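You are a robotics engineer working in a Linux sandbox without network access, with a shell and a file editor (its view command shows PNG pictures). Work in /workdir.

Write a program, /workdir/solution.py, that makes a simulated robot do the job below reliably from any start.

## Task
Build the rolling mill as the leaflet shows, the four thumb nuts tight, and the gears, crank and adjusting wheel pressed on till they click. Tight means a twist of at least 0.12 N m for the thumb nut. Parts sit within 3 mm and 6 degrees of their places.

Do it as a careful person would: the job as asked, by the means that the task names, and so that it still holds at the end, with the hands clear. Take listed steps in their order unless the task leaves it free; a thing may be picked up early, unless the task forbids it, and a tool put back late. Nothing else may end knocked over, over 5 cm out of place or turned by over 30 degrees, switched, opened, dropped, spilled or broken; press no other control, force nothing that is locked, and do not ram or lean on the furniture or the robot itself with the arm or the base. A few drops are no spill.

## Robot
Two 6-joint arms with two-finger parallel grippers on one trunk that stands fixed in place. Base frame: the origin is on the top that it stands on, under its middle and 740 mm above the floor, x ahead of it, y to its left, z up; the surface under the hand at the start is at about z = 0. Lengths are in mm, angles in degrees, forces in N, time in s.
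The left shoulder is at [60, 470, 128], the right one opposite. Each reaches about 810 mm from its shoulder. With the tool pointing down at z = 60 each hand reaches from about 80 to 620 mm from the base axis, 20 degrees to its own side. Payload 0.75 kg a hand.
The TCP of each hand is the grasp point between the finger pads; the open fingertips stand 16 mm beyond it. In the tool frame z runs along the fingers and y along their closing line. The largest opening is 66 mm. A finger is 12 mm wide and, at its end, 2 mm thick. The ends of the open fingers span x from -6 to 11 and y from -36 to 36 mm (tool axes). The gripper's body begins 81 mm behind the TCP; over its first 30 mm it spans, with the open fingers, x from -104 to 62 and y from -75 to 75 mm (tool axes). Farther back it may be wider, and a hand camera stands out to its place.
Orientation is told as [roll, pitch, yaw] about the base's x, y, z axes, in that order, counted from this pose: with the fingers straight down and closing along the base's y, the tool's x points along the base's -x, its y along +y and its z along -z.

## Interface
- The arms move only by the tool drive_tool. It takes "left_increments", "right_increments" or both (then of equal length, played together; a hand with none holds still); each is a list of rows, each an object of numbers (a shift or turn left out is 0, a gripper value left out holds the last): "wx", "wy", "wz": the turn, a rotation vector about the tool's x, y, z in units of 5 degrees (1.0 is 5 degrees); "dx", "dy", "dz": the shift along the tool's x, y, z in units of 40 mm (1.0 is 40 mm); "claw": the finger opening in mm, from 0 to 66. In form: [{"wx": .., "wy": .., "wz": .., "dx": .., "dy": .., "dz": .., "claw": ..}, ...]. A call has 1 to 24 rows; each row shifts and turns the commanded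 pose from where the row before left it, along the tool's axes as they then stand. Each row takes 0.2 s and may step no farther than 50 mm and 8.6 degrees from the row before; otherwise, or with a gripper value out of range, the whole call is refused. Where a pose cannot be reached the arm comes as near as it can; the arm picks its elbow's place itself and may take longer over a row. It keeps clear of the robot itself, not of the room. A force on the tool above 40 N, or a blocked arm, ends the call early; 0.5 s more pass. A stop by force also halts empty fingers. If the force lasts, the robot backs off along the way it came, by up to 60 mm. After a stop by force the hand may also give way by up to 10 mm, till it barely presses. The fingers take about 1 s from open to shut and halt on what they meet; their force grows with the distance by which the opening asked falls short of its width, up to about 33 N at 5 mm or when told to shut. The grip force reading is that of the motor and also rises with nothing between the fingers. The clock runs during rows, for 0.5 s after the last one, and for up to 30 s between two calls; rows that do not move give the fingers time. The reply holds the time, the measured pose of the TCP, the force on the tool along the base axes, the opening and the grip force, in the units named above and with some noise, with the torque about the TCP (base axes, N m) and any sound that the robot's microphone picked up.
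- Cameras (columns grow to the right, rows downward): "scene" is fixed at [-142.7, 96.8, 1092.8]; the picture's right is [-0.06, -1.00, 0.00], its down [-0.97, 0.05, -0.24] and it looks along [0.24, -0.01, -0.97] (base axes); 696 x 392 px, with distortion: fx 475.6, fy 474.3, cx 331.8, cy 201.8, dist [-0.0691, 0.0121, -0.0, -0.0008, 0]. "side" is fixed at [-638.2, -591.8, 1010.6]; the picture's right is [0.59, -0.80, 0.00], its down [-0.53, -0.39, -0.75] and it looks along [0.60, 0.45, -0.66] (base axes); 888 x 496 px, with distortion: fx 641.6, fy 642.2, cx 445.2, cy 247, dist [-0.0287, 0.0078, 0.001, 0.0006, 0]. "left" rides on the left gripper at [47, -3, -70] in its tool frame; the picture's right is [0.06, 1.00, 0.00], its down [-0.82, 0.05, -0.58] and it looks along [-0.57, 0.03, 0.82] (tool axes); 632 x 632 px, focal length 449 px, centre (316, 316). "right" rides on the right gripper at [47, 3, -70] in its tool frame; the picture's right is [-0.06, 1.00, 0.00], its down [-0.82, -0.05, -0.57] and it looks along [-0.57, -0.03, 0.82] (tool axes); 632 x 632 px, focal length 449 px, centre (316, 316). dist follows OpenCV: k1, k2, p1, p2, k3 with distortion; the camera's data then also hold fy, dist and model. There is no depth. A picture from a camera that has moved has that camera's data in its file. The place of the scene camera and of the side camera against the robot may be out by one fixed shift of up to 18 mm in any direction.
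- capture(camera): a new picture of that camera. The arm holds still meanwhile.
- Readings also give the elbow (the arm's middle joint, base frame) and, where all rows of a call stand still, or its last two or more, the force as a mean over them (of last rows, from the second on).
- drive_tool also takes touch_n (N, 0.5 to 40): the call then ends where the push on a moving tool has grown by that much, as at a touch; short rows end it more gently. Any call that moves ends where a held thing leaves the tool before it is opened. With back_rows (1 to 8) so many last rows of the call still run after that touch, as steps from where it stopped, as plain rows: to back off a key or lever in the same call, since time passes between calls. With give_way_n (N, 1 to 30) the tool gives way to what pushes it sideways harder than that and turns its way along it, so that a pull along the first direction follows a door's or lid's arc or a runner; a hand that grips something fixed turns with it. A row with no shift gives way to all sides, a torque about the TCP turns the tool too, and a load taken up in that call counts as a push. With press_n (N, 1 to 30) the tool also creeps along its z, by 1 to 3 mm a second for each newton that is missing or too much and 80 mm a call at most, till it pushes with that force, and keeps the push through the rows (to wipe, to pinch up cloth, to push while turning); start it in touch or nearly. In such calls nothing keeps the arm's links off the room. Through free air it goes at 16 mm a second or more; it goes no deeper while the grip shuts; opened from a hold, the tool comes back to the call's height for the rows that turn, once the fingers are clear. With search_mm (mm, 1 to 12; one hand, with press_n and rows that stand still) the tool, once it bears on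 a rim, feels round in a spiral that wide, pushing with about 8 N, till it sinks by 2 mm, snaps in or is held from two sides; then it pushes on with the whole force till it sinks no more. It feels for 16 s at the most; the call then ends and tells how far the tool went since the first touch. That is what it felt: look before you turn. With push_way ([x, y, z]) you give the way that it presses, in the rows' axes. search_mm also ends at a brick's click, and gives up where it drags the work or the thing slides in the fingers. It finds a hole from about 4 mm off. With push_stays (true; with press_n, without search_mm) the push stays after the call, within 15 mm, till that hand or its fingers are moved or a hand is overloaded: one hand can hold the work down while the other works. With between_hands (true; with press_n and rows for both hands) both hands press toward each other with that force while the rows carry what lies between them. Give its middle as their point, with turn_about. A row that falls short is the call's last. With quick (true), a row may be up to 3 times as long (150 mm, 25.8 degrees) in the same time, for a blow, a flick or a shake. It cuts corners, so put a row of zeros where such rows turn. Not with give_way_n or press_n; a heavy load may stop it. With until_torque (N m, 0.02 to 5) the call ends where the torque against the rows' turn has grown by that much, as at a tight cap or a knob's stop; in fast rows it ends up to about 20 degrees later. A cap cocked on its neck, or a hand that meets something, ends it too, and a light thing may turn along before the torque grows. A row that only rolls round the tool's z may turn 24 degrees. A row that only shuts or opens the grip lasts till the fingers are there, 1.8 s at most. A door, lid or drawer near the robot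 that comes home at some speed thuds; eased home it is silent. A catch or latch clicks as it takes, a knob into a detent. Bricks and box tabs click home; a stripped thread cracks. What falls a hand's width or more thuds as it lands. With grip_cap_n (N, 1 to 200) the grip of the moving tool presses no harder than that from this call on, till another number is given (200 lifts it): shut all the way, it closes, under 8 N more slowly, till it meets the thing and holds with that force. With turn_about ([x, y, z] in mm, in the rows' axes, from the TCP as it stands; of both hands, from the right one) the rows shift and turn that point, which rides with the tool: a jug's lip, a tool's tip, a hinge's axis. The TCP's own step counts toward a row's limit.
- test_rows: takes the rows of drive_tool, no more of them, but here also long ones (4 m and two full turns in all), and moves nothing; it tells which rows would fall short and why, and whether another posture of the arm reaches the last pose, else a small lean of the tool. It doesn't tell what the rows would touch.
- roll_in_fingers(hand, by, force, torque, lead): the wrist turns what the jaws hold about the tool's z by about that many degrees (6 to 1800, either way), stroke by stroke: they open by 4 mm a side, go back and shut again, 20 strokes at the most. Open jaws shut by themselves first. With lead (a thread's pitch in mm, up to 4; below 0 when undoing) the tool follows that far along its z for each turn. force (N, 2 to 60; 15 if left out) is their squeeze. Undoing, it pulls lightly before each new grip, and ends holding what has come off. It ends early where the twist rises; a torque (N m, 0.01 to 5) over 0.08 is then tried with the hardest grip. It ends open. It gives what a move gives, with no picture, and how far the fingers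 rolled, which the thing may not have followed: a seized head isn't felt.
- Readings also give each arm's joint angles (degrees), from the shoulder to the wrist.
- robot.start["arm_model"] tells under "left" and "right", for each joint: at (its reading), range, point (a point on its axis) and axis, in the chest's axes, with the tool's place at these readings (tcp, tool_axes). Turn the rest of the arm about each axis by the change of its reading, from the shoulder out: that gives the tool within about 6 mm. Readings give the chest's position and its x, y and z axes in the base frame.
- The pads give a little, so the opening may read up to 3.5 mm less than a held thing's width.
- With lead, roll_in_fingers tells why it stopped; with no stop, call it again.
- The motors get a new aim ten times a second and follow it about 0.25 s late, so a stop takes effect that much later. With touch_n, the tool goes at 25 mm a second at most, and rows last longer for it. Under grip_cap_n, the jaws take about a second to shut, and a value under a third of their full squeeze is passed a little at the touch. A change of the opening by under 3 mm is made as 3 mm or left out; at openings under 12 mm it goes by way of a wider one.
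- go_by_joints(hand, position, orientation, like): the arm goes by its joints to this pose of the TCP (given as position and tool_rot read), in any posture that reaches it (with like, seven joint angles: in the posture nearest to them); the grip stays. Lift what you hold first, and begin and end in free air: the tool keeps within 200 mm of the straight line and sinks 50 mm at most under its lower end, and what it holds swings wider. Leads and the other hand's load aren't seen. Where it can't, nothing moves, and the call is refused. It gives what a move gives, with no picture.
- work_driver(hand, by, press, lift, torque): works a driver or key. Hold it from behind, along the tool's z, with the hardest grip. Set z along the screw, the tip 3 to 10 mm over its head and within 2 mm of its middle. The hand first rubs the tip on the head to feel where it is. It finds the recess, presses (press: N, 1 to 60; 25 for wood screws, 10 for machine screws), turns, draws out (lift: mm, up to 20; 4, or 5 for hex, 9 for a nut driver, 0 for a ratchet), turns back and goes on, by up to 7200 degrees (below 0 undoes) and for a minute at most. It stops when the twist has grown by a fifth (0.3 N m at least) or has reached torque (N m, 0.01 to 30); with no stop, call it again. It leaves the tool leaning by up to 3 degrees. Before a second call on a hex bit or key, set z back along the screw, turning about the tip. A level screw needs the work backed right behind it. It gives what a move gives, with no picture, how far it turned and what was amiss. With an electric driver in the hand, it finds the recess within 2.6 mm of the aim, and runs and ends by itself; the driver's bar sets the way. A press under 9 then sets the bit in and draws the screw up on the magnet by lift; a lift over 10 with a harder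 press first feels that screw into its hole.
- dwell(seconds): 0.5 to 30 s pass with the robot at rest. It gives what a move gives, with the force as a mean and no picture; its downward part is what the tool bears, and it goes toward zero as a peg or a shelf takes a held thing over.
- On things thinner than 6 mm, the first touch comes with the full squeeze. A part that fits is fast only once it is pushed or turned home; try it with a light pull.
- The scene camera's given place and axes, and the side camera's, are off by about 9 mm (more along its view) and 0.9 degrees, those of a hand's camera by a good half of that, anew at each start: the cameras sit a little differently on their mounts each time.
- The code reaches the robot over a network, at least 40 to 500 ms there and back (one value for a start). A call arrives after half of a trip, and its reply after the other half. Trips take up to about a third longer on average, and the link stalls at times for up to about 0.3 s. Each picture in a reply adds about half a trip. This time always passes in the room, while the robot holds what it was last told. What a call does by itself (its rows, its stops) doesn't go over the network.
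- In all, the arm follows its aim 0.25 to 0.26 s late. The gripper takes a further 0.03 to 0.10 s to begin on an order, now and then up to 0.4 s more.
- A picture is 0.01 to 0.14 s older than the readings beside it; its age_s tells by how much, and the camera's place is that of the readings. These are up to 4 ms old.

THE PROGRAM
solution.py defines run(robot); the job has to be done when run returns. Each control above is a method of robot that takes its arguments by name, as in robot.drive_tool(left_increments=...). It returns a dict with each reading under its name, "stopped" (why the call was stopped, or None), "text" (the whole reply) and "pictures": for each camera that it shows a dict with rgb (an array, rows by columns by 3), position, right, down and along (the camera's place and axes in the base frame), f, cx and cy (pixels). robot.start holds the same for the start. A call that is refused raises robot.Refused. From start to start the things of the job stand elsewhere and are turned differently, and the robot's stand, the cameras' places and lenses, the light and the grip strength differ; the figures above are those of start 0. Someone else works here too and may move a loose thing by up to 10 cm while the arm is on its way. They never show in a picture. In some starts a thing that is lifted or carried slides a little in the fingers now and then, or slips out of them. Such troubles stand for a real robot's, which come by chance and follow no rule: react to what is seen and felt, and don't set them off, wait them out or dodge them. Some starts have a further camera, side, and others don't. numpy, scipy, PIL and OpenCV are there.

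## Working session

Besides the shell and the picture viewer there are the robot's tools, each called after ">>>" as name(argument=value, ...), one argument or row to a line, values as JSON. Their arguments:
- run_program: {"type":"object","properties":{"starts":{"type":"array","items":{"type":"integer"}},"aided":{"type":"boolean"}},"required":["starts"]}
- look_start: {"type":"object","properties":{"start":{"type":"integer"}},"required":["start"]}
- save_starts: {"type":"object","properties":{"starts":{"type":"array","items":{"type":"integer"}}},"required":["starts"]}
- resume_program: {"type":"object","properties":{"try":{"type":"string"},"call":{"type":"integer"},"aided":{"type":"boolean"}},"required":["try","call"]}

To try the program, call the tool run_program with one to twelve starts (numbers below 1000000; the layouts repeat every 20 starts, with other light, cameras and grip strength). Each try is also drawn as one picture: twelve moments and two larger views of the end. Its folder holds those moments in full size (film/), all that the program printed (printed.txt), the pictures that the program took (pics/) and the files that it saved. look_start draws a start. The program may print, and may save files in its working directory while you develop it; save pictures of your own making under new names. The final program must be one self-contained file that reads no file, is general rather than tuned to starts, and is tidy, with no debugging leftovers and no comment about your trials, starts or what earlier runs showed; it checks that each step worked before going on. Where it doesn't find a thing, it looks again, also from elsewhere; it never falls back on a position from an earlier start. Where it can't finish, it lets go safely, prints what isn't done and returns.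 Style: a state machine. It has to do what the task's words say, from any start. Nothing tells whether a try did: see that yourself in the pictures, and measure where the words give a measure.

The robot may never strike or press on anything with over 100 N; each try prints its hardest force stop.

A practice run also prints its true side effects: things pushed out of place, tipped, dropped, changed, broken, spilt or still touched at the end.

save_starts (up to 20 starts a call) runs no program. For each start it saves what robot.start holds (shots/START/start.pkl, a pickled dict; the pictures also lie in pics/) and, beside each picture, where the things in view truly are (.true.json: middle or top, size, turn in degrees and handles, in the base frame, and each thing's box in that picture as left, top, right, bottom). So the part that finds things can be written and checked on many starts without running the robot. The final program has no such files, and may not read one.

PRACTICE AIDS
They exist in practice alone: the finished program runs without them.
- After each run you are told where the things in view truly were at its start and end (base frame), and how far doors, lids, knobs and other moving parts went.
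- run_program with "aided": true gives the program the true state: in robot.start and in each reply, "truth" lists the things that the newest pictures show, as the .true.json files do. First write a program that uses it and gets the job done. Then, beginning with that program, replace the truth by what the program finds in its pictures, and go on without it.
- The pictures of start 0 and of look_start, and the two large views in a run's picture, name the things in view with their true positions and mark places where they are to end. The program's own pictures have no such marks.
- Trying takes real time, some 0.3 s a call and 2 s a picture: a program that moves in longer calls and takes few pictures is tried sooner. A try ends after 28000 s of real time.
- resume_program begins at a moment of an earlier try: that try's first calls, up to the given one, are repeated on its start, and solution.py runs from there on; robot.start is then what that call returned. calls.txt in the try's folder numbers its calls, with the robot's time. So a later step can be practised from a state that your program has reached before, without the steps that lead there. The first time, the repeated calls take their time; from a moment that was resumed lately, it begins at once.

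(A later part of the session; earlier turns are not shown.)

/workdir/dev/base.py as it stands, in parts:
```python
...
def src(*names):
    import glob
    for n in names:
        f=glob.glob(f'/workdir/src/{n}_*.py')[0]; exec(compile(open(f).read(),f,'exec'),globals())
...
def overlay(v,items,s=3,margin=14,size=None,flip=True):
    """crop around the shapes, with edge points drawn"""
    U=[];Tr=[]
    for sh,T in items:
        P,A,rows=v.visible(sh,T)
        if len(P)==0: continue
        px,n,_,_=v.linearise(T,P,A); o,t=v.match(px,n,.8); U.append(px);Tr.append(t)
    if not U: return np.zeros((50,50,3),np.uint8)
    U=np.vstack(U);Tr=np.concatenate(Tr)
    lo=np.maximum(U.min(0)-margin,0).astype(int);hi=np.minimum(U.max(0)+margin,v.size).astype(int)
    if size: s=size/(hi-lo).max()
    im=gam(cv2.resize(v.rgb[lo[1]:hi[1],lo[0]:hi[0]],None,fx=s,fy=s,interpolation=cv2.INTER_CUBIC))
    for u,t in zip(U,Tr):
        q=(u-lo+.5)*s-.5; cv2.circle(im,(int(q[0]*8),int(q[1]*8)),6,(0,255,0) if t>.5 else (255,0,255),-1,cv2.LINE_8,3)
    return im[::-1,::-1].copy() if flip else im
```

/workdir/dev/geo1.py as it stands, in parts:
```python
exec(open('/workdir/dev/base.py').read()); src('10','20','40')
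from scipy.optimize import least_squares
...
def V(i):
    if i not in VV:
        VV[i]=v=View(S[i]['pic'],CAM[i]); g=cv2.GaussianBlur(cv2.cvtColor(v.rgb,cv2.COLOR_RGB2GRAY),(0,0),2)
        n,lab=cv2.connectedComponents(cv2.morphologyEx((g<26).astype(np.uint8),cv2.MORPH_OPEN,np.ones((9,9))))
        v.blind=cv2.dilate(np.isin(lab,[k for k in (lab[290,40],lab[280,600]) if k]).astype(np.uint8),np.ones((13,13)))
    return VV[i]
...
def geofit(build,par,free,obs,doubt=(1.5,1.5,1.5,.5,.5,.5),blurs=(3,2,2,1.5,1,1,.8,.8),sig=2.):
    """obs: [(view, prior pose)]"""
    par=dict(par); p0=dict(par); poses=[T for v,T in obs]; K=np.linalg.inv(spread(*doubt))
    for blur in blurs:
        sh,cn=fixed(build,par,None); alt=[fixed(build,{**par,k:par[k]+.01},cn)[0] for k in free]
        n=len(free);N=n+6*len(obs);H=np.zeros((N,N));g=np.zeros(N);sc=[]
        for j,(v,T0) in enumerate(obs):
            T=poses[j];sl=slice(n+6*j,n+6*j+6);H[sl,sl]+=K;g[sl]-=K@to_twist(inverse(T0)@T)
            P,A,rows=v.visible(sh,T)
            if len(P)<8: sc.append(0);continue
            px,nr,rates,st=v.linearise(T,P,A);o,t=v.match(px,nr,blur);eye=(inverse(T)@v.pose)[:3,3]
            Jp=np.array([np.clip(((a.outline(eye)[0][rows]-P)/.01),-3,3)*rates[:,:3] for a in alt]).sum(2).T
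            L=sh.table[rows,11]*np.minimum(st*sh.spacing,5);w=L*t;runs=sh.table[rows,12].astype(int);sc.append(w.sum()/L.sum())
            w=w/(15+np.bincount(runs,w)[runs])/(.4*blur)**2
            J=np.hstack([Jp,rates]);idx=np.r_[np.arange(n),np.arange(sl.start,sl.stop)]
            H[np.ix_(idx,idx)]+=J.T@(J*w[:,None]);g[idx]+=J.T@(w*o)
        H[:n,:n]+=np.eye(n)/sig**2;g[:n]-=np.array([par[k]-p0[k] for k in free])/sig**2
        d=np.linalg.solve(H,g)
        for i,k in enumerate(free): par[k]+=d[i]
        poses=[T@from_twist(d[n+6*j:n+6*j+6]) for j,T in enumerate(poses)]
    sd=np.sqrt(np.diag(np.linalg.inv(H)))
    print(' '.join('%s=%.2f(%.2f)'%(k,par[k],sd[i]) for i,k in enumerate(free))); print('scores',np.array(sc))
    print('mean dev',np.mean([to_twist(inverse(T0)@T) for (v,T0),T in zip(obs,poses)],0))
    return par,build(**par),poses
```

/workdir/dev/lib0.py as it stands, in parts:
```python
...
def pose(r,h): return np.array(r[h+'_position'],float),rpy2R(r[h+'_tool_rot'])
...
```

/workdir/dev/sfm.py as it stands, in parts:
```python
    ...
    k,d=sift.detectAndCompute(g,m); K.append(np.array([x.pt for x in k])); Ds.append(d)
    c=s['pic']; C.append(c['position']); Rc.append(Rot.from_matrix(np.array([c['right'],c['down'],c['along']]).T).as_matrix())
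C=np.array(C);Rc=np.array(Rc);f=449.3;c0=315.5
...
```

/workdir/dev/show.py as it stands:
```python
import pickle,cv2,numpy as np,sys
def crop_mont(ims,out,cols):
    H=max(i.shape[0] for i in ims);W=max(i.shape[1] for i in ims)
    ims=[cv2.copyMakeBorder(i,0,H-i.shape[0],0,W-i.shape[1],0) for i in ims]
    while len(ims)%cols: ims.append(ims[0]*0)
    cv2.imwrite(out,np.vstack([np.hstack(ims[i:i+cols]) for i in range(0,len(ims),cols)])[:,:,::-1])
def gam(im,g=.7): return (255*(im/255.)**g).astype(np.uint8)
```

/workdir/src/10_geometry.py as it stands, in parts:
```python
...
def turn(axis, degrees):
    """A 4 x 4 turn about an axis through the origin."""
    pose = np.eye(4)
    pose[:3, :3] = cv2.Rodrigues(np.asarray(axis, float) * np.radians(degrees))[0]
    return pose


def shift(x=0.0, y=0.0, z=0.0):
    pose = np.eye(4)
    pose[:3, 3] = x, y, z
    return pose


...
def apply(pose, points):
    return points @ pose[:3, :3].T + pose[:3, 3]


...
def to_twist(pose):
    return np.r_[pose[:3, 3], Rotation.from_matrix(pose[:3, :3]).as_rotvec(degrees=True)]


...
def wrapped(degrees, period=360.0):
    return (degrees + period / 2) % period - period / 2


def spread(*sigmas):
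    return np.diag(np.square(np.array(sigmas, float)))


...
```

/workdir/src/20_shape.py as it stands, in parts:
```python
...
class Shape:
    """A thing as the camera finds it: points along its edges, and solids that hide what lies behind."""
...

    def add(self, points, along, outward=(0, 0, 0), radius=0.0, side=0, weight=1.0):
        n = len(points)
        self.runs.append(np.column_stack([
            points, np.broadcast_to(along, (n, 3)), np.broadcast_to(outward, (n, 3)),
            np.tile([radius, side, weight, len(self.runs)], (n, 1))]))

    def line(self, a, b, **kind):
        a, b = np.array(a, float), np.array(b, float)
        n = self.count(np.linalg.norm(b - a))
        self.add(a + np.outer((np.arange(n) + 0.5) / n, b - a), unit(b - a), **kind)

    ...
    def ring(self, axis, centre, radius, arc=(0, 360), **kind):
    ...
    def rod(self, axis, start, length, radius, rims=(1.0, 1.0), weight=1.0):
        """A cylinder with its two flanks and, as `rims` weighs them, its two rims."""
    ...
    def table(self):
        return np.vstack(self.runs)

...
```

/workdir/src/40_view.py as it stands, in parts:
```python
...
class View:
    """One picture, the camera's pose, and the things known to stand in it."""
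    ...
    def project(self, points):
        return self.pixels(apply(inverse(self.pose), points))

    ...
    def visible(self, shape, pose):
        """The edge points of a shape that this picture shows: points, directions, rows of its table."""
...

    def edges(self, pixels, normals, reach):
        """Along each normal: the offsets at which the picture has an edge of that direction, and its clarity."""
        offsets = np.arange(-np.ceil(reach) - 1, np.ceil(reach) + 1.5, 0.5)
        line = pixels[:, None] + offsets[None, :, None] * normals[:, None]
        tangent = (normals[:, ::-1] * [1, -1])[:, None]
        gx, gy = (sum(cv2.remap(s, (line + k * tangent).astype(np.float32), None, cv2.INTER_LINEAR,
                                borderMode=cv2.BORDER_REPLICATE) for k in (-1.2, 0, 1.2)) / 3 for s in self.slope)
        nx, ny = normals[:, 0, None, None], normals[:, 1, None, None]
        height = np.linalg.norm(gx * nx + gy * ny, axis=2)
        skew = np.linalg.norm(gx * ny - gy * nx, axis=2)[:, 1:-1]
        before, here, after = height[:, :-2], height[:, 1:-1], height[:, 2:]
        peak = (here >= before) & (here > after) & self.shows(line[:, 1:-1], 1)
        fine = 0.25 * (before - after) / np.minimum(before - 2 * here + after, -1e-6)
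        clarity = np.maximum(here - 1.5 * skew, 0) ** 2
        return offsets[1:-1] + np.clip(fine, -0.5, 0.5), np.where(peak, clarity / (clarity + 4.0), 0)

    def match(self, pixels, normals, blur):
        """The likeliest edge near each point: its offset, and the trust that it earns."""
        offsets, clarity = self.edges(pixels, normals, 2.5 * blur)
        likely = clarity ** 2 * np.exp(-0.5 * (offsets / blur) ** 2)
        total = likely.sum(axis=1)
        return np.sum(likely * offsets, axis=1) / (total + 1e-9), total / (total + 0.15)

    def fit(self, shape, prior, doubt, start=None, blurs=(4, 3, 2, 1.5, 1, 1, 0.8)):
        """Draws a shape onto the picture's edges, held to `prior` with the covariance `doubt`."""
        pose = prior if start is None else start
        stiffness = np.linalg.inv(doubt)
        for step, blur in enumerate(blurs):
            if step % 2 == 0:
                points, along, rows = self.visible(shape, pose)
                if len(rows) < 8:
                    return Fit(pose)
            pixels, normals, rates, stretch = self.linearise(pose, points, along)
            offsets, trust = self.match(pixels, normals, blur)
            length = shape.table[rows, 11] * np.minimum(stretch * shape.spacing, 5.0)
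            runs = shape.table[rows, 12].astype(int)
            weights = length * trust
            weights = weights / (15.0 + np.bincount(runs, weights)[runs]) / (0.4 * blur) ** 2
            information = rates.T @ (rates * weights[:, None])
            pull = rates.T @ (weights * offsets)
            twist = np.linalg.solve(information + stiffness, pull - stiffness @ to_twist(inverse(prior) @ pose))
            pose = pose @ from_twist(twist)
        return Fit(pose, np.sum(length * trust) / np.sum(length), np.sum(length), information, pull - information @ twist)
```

View /workdir/pics/a.png

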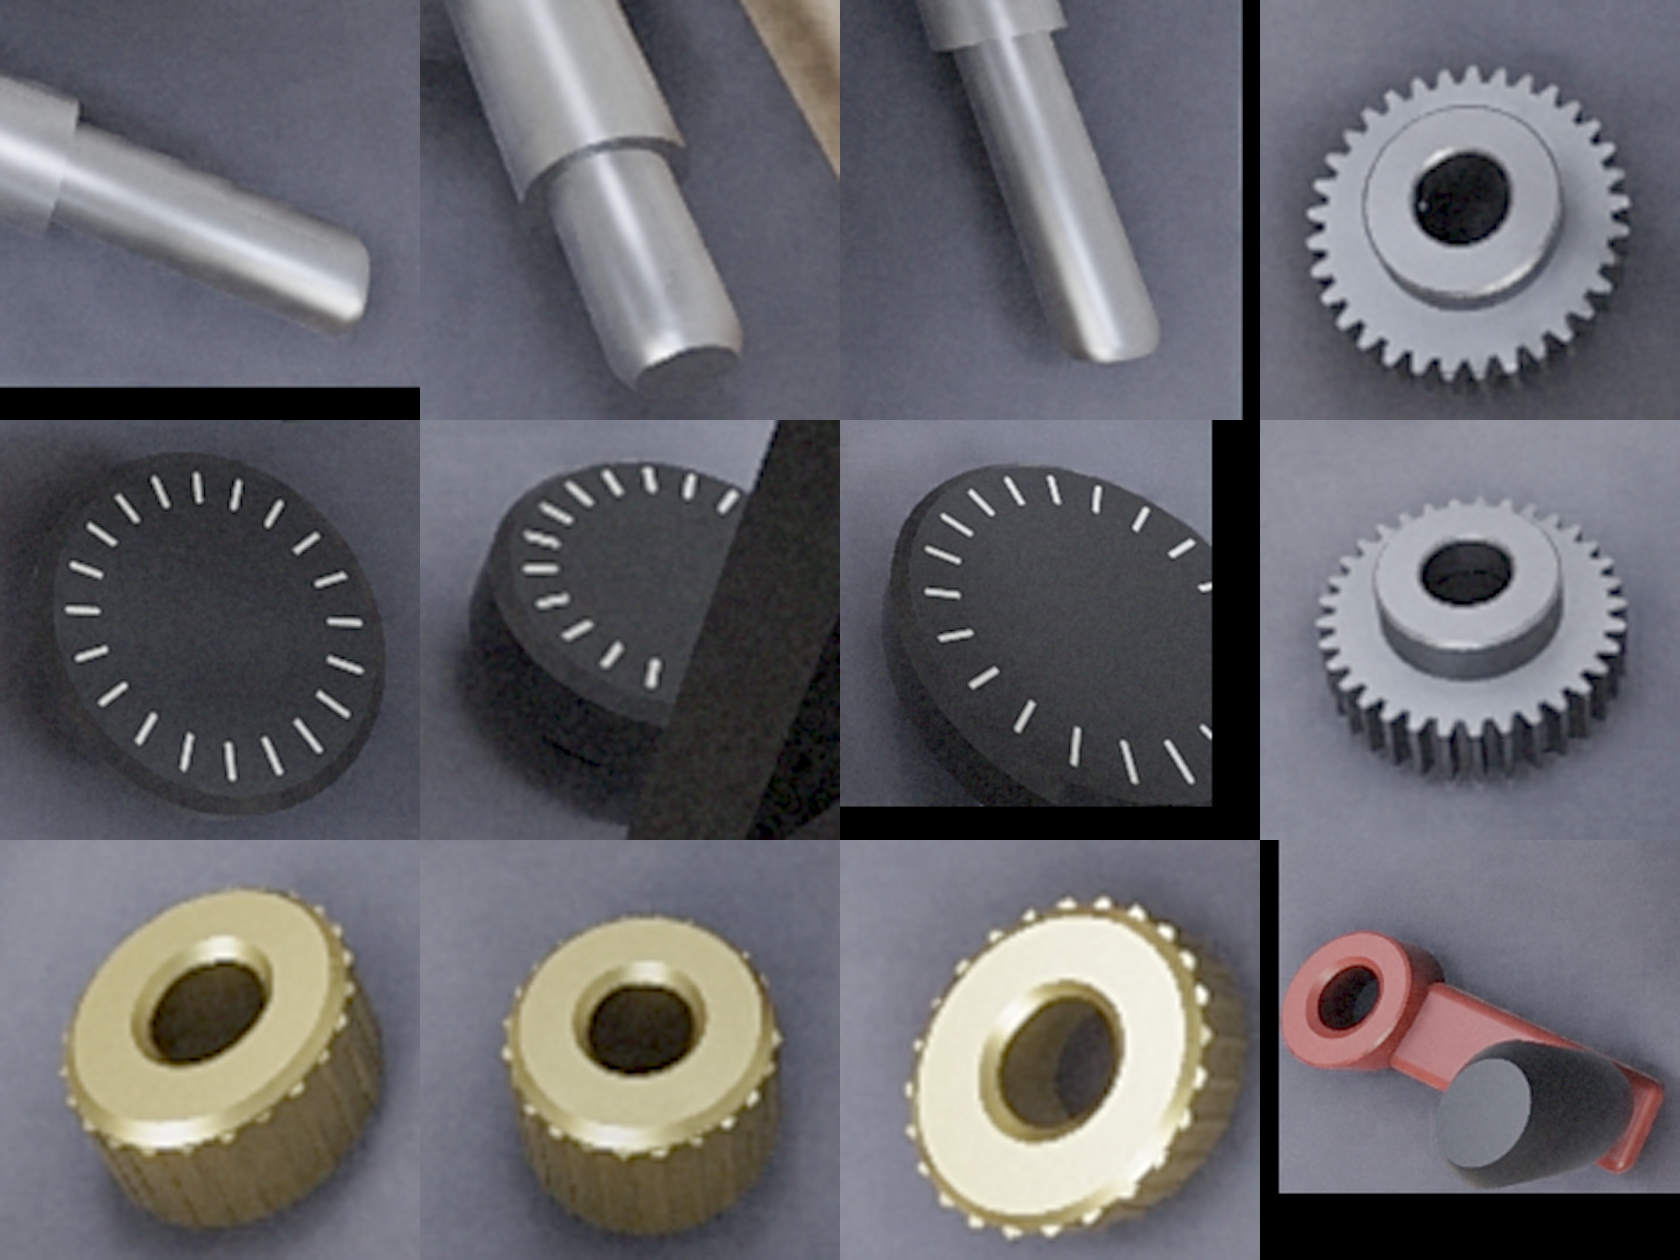

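```bash
cd /workdir; python3 - <<'E'
import re
s=open('src/20_shape.py').read()
s=s.replace("""radius=0.0, side=0, weight=1.0):
        n = len(points)""","""radius=0.0, side=0, weight=1.0, bright=0):
        \"\"\"`bright` is 1 where the edge's left, seen from outside, is the brighter side, and -1 for its right.\"\"\"
        n = len(points)""")
s=s.replace("np.tile([radius, side, weight, len(self.runs)], (n, 1))","np.tile([radius, side, weight, len(self.runs), bright], (n, 1))")
open('src/20_shape.py','w').write(s)
s=open('src/40_view.py').read()
s=s.replace("def edges(self, pixels, normals, reach):","def edges(self, pixels, normals, bright, reach):")
s=s.replace("""        height = np.linalg.norm(gx * nx + gy * ny, axis=2)
""","""        rise = gx * nx + gy * ny
        height = np.linalg.norm(rise, axis=2) * (rise.sum(axis=2) * bright[:, None] >= 0)
""")
s=s.replace("def match(self, pixels, normals, blur):","def match(self, pixels, normals, bright, blur):").replace("self.edges(pixels, normals, 2.5 * blur)","self.edges(pixels, normals, bright, 2.5 * blur)").replace("self.match(pixels, normals, blur)","self.match(pixels, normals, shape.table[rows, 13], blur)")
open('src/40_view.py','w').write(s)
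s=open('dev/base.py').read().replace("v.match(px,n,.8)","v.match(px,n,sh.table[rows,13],.8)");open('dev/base.py','w').write(s)
s=open('dev/geo1.py').read().replace("v.match(px,nr,blur)","v.match(px,nr,sh.table[rows,13],blur)");open('dev/geo1.py','w').write(s)
E
cat > /tmp/g.py <<'E'
exec(open('/workdir/dev/geo1.py').read())
import json
tr=json.load(open('/workdir/shots/8/pics/000_scene.true.json'))['things']
for t in tr: print(t['name'],t['centre'],t['yaw'])
def nut(r=10.2,top=8.9,hole=3.8,ch=4.9,h=14,d=1.):
    s=Shape(1.0)
    s.rod(2,(0,0,0),h-1,r,rims=(.5,0))
    s.rods.append((2,np.zeros(3),h,top))
    s.rods=[(2,np.zeros(3),h-1.2,r)]
    s.ring(2,(0,0,h),top)
    s.ring(2,(0,0,h-d),hole,bright=-1,weight=2)
    return s
nuts=[t for t in tr if t['name']=='thumb nut']
obs=[]
for i in range(18,29):
    v=V(i)
    for t in nuts:
        T=shift(t['centre'][0],t['centre'][1],6)
        P,A,rows=v.visible(nut(),T)
        if len(P)>85:
            f=v.fit(nut(),T,spread(2,2,1,.3,.3,.1),blurs=(6,5,4,3,2,2)); obs.append((v,f.pose))
print(len(obs))
par,sh,poses=geofit(nut,dict(r=10.2,top=8.9,hole=3.8,h=14,d=1.),['r','top','hole','h','d'],obs,doubt=(1,1,.7,.3,.3,.1),blurs=(2,2,1.5,1,1,.8,.8))
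crop_mont([overlay(v,[(sh,T)],size=260) for (v,_),T in list(zip(obs,poses))[:18]],'/workdir/pics/a.png',6)
E
python3 /tmp/g.py
```

```text
mill frame [173.0, 8.0, 73.0] -94.0
bottom bearing [84.0, 275.0, 16.0] -80.0
bottom bearing [168.0, 291.0, 16.0] -80.0
spacer bearing [94.0, 224.0, 23.0] -80.0
spacer bearing [177.0, 240.0, 23.0] -80.0
pressure block [103.0, 173.0, 17.0] -80.0
pressure block [187.0, 189.0, 17.0] -80.0
plain roller [216.0, -234.0, 22.0] 3.0
grooved roller [280.0, -222.0, 22.0] 3.0
yoke [257.0, 254.0, 22.0] -80.0
thumb nut [29.0, -160.0, 13.0] -87.0
thumb nut [31.0, -212.0, 13.0] -87.0
thumb nut [34.0, -264.0, 13.0] -87.0
thumb nut [37.0, -316.0, 13.0] -87.0
gear [145.0, -158.0, 13.0] -87.0
gear [148.0, -224.0, 13.0] -87.0
28
r=10.43(0.03) top=9.45(0.02) hole=4.30(0.02) h=14.16(0.10) d=1.40(0.05)
scores [0.77 0.7  0.75 0.74 0.77 0.78 0.68 0.75 0.76 0.77 0.79 0.74 0.66 0.76 0.74 0.74 0.71 0.77 0.76 0.75 0.75 0.16 0.73 0.71 0.74 0.61 0.72 0.74]
mean dev [-0.19  0.23  0.04  0.01 -0.01 -0.  ]
```

View /workdir/pics/a.png

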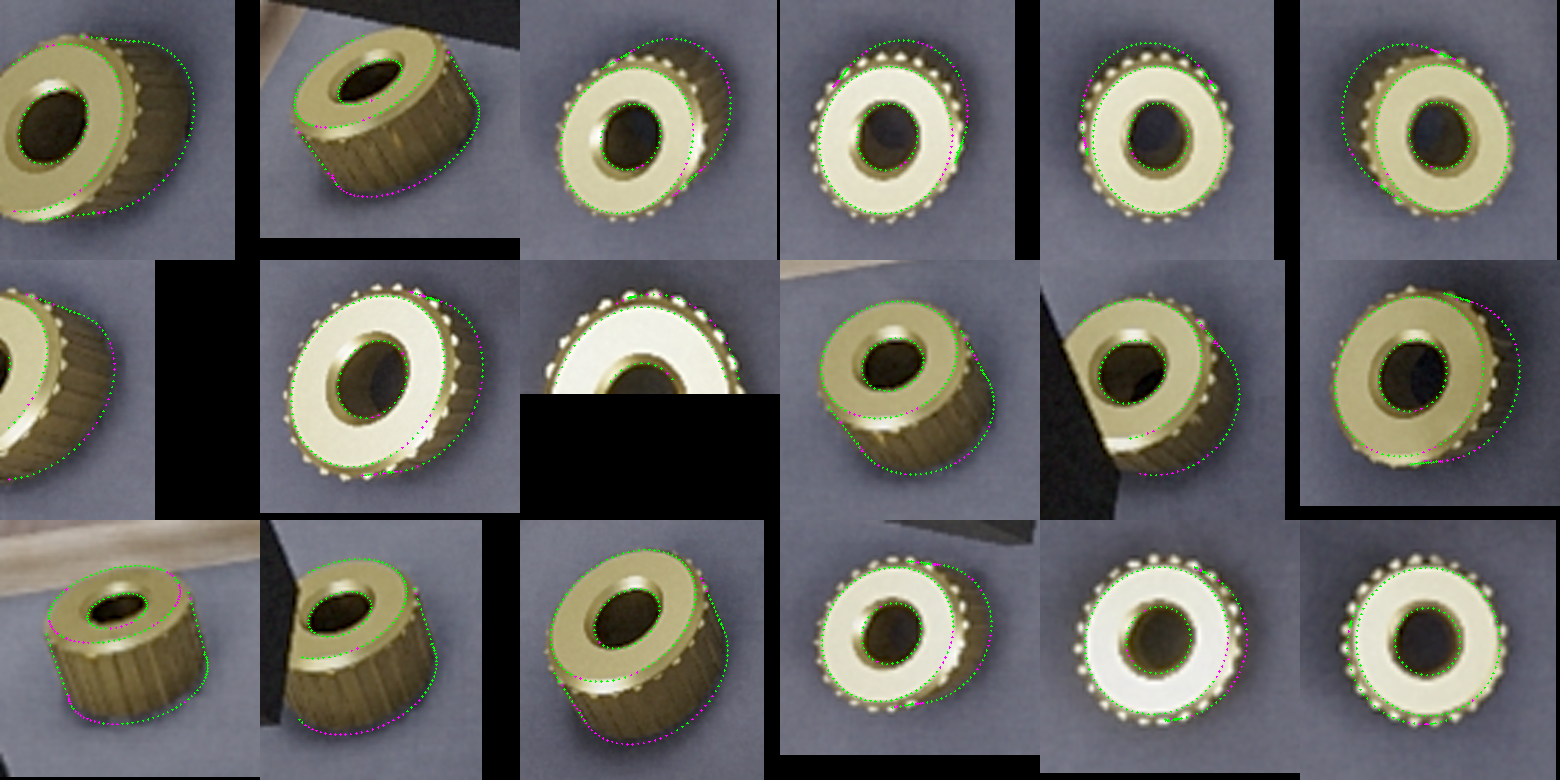

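```bash
cd /workdir; cat > /tmp/g.py <<'E'
exec(open('/workdir/dev/geo1.py').read())
# triangulate ticks
def ticks(v,c):
    g=cv2.cvtColor(v.rgb,cv2.COLOR_RGB2GRAY).astype(np.float32)
    th=cv2.morphologyEx(g,cv2.MORPH_TOPHAT,np.ones((7,7)))
    bg=cv2.morphologyEx(g,cv2.MORPH_OPEN,np.ones((7,7)))
    m=((th>40)&(bg<45)).astype(np.uint8)
    n,l,st,ce=cv2.connectedComponentsWithStats(m)
    u=v.project(np.array([c]))[0]; d=np.linalg.norm(c-v.pose[:3,3])
    return [ce[k] for k in range(1,n) if st[k,4]>3 and np.linalg.norm(ce[k]-u)<449*30/d]
c=np.array([150,-296,26.]); D=[]
for i in range(13,29):
    v=V(i); t=ticks(v,c); print(i,len(t)); 
    if len(t)>=10: D.append((i,v,np.array(t)))
def res(p):
    R=[]
    for i,v,t in D:
        ray=np.c_[(t-v.centre)/v.focal,np.ones(len(t))]@v.pose[:3,:3].T
        P=v.pose[:3,3]+ray*((p[2]-v.pose[2,3])/ray[:,2:])
        R+=list(np.hypot(P[:,0]-p[0],P[:,1]-p[1])-p[3]); a=np.degrees(np.arctan2(P[:,1]-p[1],P[:,0]-p[0])); R+=list(wrapped(a-p[4],18)*.1)
    return np.array(R)
best=min((least_squares(res,[150,-296,26,17,a],loss='cauchy',f_scale=.4) for a in(0,6,12)),key=lambda s:s.cost); p=best.x;print(p,np.median(abs(best.fun)))
def wheel(r=22.,top=20.5,h=p[2]-6,ch=1.5,low=10.,t0=15.,t1=19.,w=.4):
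    s=Shape(1.2)
    s.rod(2,(0,0,low),h-ch-low,r,rims=(1,1))
    s.ring(2,(0,0,h),top,weight=.5)
    for k in range(20):
        a=np.radians(18*k);u=np.array([np.cos(a),np.sin(a),0]);n=np.cross(Z,u)
        s.line(u*t0-n*w+Z*h,u*t1-n*w+Z*h,bright=1); s.line(u*t1+n*w+Z*h,u*t0+n*w+Z*h,bright=1)
    return s
T=shift(p[0],p[1],6)@turn(Z,p[4]); obs=[(v,T) for i,v,t in D]
par,sh,poses=geofit(wheel,dict(r=22.,top=20.5,h=p[2]-6,ch=1.5,low=10.,t0=15.,t1=19.,w=.4),['r','top','ch','low','w'],obs,doubt=(1,1,.5,.3,.3,1),blurs=(3,3,2,2,1.5,1,1,.8,.8))
crop_mont([overlay(v,[(sh,T)],size=380,margin=30) for (v,_),T in list(zip(obs,poses))[:18]],'/workdir/pics/a.png',4)
E
python3 /tmp/g.py
```

```text
13 8
14 0
15 3
16 0
17 15
18 20
19 16
20 7
21 20
22 11
23 18
24 11
25 20
26 13
27 0
28 0
[ 142.04 -294.05   31.58   16.2     2.16] 0.21912875636090967
r=21.80(0.03) top=19.95(0.04) ch=2.51(0.09) low=12.98(0.21) w=0.45(0.01)
scores [0.76 0.52 0.56 0.48 0.77 0.56 0.69 0.71 0.77]
mean dev [-0.12 -0.22 -0.01  0.06 -0.06  0.02]
```

View /workdir/pics/a.png

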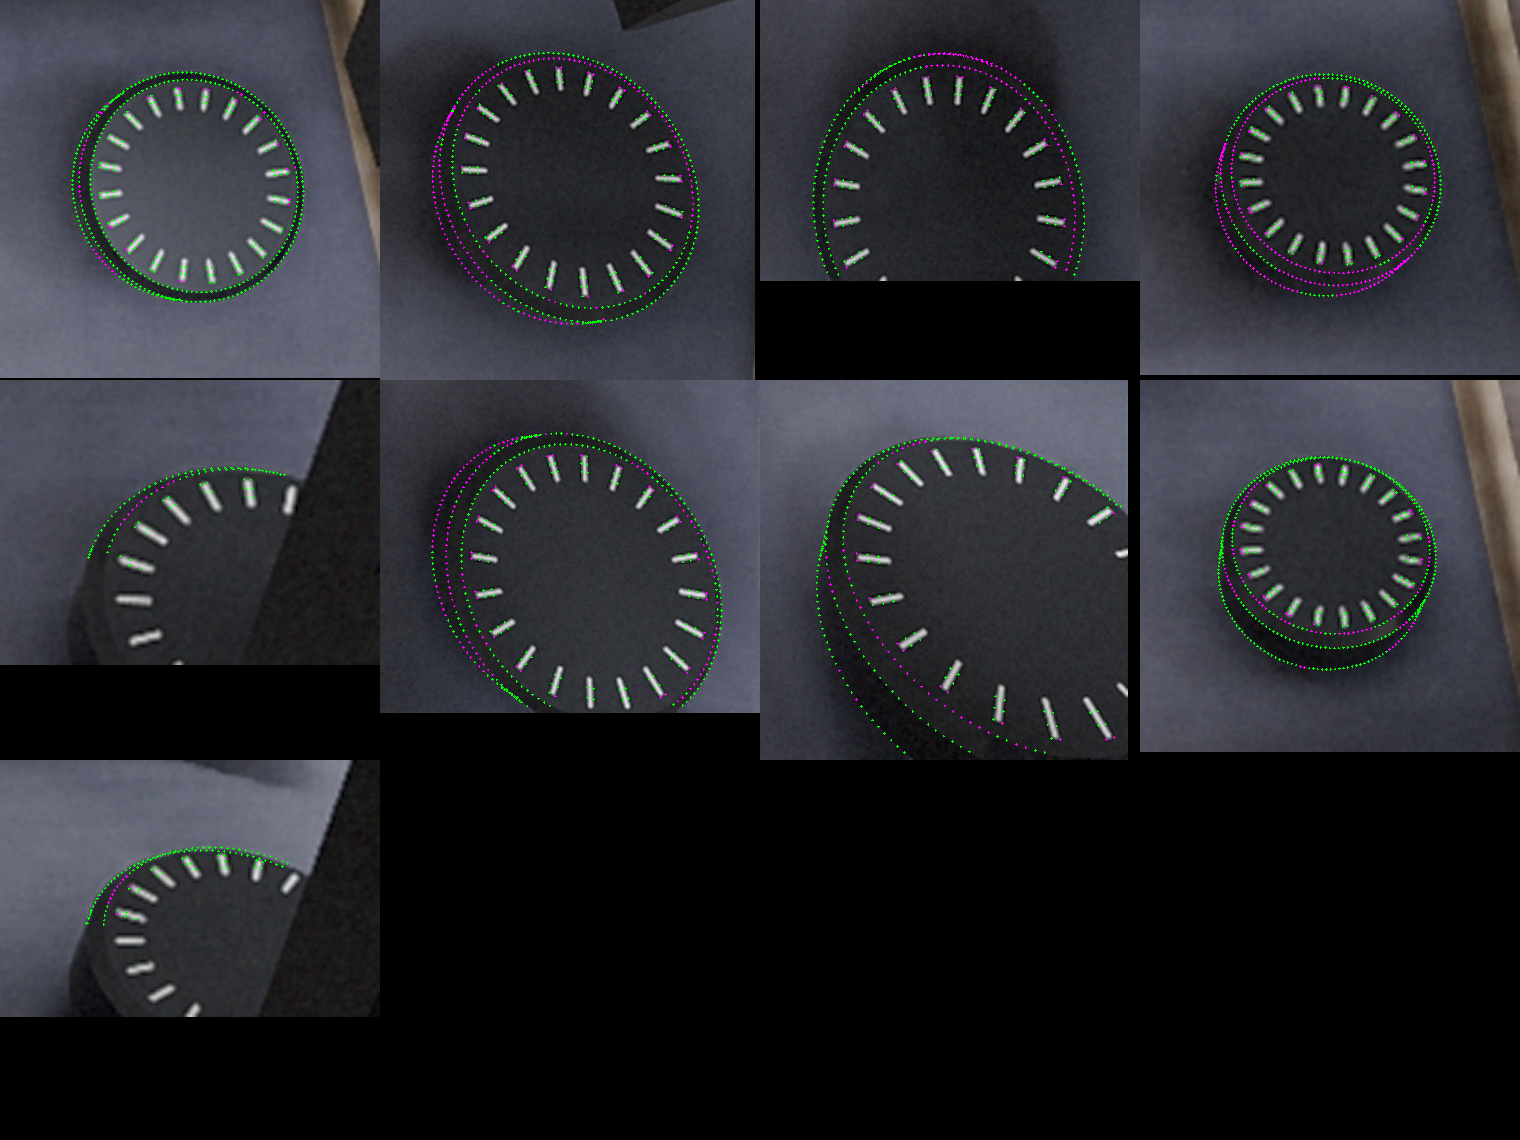

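```bash
cd /workdir; cat > /tmp/g.py <<'E'
exec(open('/workdir/dev/base.py').read()); src('10','20','40')
D=pickle.load(open('/workdir/runs/004_start8/data.pkl','rb'))['shots']
ims=[]
for i,s in enumerate(D):
    w=s['read'][s['cam']+'_grip_width']
    print(i,s['cam'],s['tag'],w,end=' | ')
    if w<64: ims.append(gam(s['pic']['rgb'],.45))
crop_mont([cv2.resize(i,None,fx=.7,fy=.7) for i in ims[:8]],'/workdir/pics/a.png',4)
import json
print()
for k in range(20):
    t=json.load(open(f'/workdir/shots/{k}/pics/000_scene.true.json'))['things']
    print(k,[(x['foot_top_z'],x['tilt']) for x in t if x['name'] in('mill frame','yoke')], 'side' in pickle.load(open(f'shots/{k}/start.pkl','rb'))['pictures'])
E
python3 /tmp/g.py
```

```text
0 right claw66 66.0 | 1 right claw50 50.1 | 2 right claw34 34.1 | 3 right claw18 17.9 | 4 right claw8 8.1 | 5 right claw66 65.7 | 6 right frame 65.7 | 7 right frame 65.7 | 8 right frame 65.7 | 9 right frame 65.7 | 10 right frame 65.7 | 11 right frame 65.7 | 12 right frame 65.7 | 13 right frame 65.7 | 14 right frame 65.7 | 15 right frame 65.7 | 16 right frame 65.7 | 17 right tray 65.7 | 18 right tray 65.7 | 19 right tray 65.7 | 20 right tray 65.7 | 21 right tray 65.7 | 22 right tray 65.7 | 23 right tray 65.7 | 24 right tray 65.7 | 25 right tray 65.7 | 26 right tray 65.7 | 27 right tray 65.7 | 28 right tray 65.7 | 29 right tray 65.7 | 30 right tray 65.7 | 31 right tray 65.7 | 32 right tray 65.7 | 33 left claw66 66.0 | 34 left claw50 50.1 | 35 left claw34 34.1 | 36 left claw18 17.9 | 37 left claw8 8.1 | 38 left claw66 66.0 | 39 left frame 66.0 | 40 left frame 66.0 | 41 left frame 66.0 | 42 left frame 66.0 | 43 left frame 66.0 | 44 left frame 66.0 | 45 left frame 66.0 | 46 left frame 66.0 | 47 left frame 66.0 | 48 left frame 66.0 | 49 left tray 66.0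 | 50 left tray 66.0 | 51 left tray 66.0 | 52 left tray 66.0 | 53 left tray 66.0 | 54 left tray 66.0 | 55 left tray 66.0 | 56 left tray 66.0 | 57 left tray 66.0 | 58 left tray 66.0 | 59 left tray 66.0 | 60 left tray 66.0 | 61 right hand 65.7 | 62 right hand 65.7 | 63 right hand 65.7 | Traceback (most recent call last):
  File "/tmp/g.py", line 5, in <module>
    w=s['read'][s['cam']+'_grip_width']
      ~~~~~~~~~^^^^^^^^^^^^^^^^^^^^^^^^
KeyError: 'scene_grip_width'
```

View /workdir/pics/a.png

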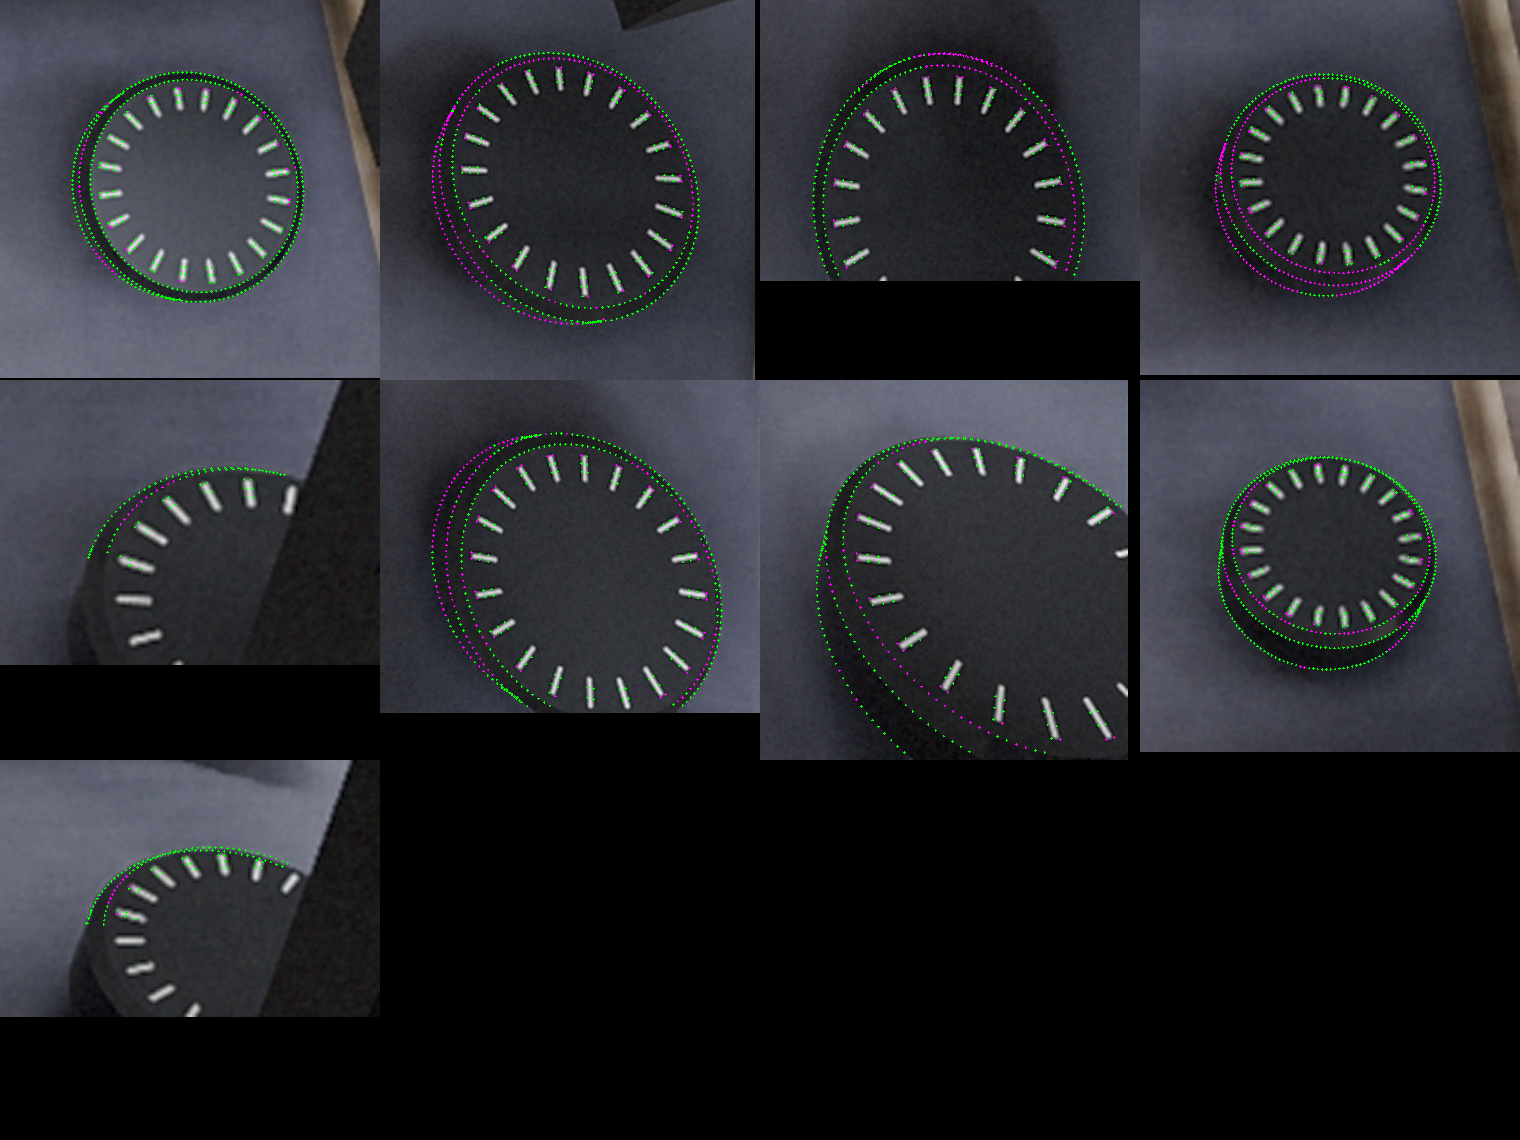

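```bash
cd /workdir; cat > /tmp/g.py <<'E'
exec(open('/workdir/dev/base.py').read()); src('10','20','40')
D=pickle.load(open('/workdir/runs/004_start8/data.pkl','rb'))['shots']
ims=[]
TIP=[(-1.1,-.1,17.6),(7.6,-.1,17.6),(8.7,1.9,17.6),(15,15.8,-14),(-23.6,6.2,-44)]
def mount(s):
    m=np.eye(4); m[:3,0]=0,1,0; m[:3,1]=-.818,0,-.5752; m[:3,2]=-.5752,0,.818; m[:3,3]=47,0,-70
    return turn(Z,3.43*s)@m
for i in [0,1,2,3,4,35,36,37]:
    s=D[i]; w=s['read'][s['cam']+'_grip_width']; sg=1 if s['cam']=='right' else -1
    v=View(s['pic'],mount(sg))
    def fing():
        f=Shape(2)
        for k in(1,-1):
            p=[np.array([a,k*(w/2+b),c]) for a,b,c in TIP]
            f.line(p[0],p[1]);f.line(p[0],p[4]);f.line(p[2],p[3])
        return f
    f=fing()
    best=None
    for dx in(-4,0,4):
      for dy in(-4,0,4):
        r=v.fit(f,np.eye(4),spread(3,3,3,.5,.5,.5),start=shift(dx,dy,0),blurs=(12,8,6,4,3,2,1.5,1,1))
        if best is None or r.score>best.score: best=r
    print(i,w,best.score,to_twist(best.pose))
    im=gam(s['pic']['rgb'],.45).copy()
    for u in v.project(apply(best.pose,f.table[:,:3])): cv2.circle(im,tuple(u.astype(int)),1,(0,255,0),-1)
    ims.append(im)
crop_mont([cv2.resize(i,None,fx=.7,fy=.7) for i in ims[:8]],'/workdir/pics/a.png',4)
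import json
for k in range(20):
    t=json.load(open(f'/workdir/shots/{k}/pics/000_scene.true.json'))['things']
    print(k,[(x['foot_top_z'],x['tilt']) for x in t if x['name'] in('mill frame','yoke')], 'side' in pickle.load(open(f'shots/{k}/start.pkl','rb'))['pictures'],end=';')
E
python3 /tmp/g.py
```

```text
0 66.0 0.8630213728985583 [ 3.54 -1.28 -3.45 -0.17  0.19 -0.52]
1 50.1 0.8660319975702416 [ 3.46 -1.28 -3.28 -0.16  0.17 -0.5 ]
2 34.1 0.866600741735494 [ 3.41 -1.28 -3.21 -0.13  0.14 -0.47]
3 17.9 0.8650936590735968 [ 3.75 -1.23 -4.07 -0.11  0.07 -0.42]
4 8.1 0.8648908131755434 [ 2.92 -1.28 -2.01 -0.04  0.05 -0.22]
35 34.1 0.8496783004520047 [-2.52  5.54  1.04 -0.13 -0.02 -0.01]
36 17.9 0.8657128458945436 [-2.1   5.47  0.1  -0.09 -0.01  0.05]
37 8.1 0.8626038562705253 [-2.66  5.56  1.31 -0.09 -0.02  0.06]
0 [([0.0, 145.0], 0), ([6.0, 38.0], 0)] True;1 [([0.0, 145.0], 0), ([6.0, 38.0], 0)] True;2 [([0.0, 145.0], 0), ([6.0, 38.0], 0)] True;3 [([0.0, 145.0], 0), ([6.0, 38.0], 0)] True;4 [([0.0, 145.0], 0), ([6.0, 38.0], 0)] True;5 [([0.0, 145.0], 0), ([6.0, 38.0], 0)] True;6 [([0.0, 145.0], 0), ([6.0, 38.0], 0)] True;7 [([0.0, 145.0], 0), ([6.0, 38.0], 0)] True;8 [([0.0, 145.0], 0), ([6.0, 38.0], 0)] True;9 [([0.0, 145.0], 0), ([6.0, 38.0], 0)] True;10 [([0.0, 145.0], 0), ([6.0, 38.0], 0)] True;11 [([0.0, 145.0], 0), ([6.0, 38.0], 0)] True;12 [([0.0, 145.0], 0), ([6.0, 38.0], 0)] True;13 [([0.0, 145.0], 0), ([6.0, 38.0], 0)] True;14 [([0.0, 145.0], 0), ([6.0, 38.0], 0)] True;15 [([0.0, 145.0], 0), ([6.0, 38.0], 0)] True;16 [([0.0, 145.0], 0), ([6.0, 38.0], 0)] True;17 [([0.0, 145.0], 0), ([6.0, 38.0], 0)] True;18 [([0.0, 145.0], 0), ([6.0, 38.0], 0)] True;19 [([0.0, 145.0], 0), ([6.0, 38.0], 0)] True;
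```

View /workdir/pics/a.png

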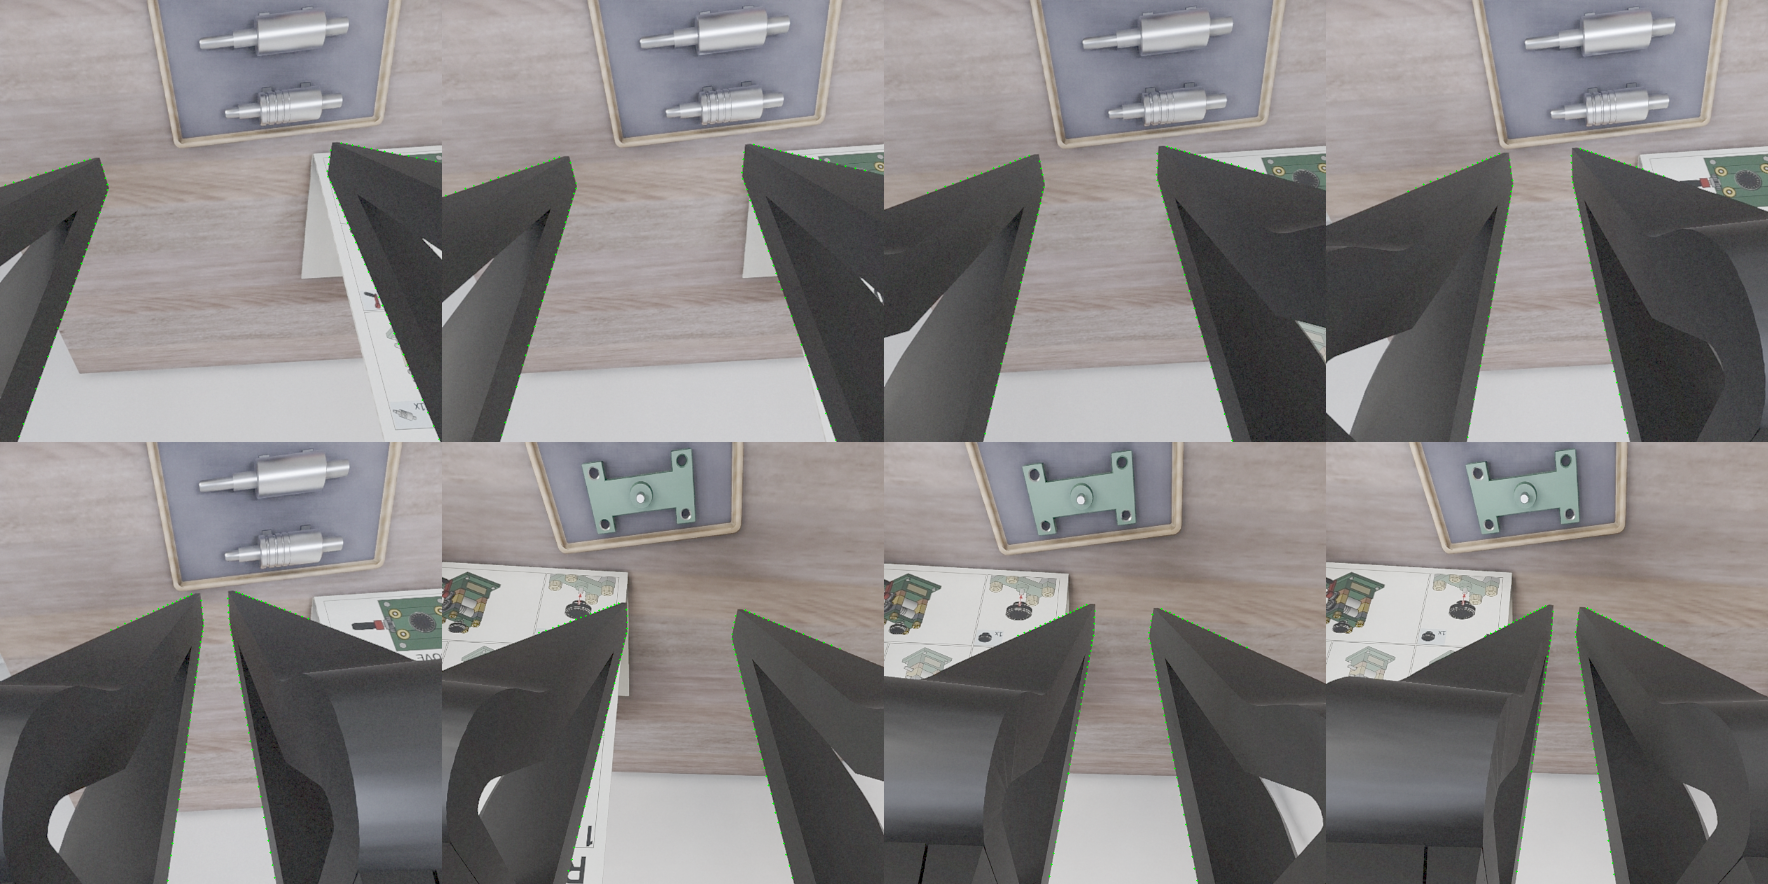

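```bash
cd /workdir; cat > /tmp/g.py <<'E'
exec(open('/workdir/dev/base.py').read()); src('10')
ims=[]
for k in range(20):
    s=pickle.load(open(f'shots/{k}/start.pkl','rb')); p=s['pictures']['scene']
    R=np.array([p['right'],p['down'],p['along']]); K=np.array([[p['f'],0,p['cx']],[0,p.get('fy',p['f']),p['cy']],[0,0,1]])
    xs=np.arange(480,-100,-2.4); ys=np.arange(760,-700,-3.4)
    G=np.stack(np.broadcast_arrays(xs[:,None],ys[None],0.),-1).reshape(-1,3)
    u=cv2.projectPoints((G-p['position'])@R.T,np.zeros(3),np.zeros(3),K,np.array(p.get('dist',[0]*5),float))[0].reshape(len(xs),len(ys),2).astype(np.float32)
    im=gam(cv2.remap(p['rgb'],u,None,cv2.INTER_LINEAR))
    for y in(600,470,-470): cv2.line(im,(int((760-y)/3.4),0),(int((760-y)/3.4),300),(255,255,0),1)
    cv2.line(im,(100,int((480-300)/2.4)),(330,int((480-300)/2.4)),(255,0,0),1)
    cv2.putText(im,str(k),(3,14),0,.5,(255,0,0),1); ims.append(im)
crop_mont(ims,'pics/a.png',4)
E
python3 /tmp/g.py
```

```text
(no output)
```

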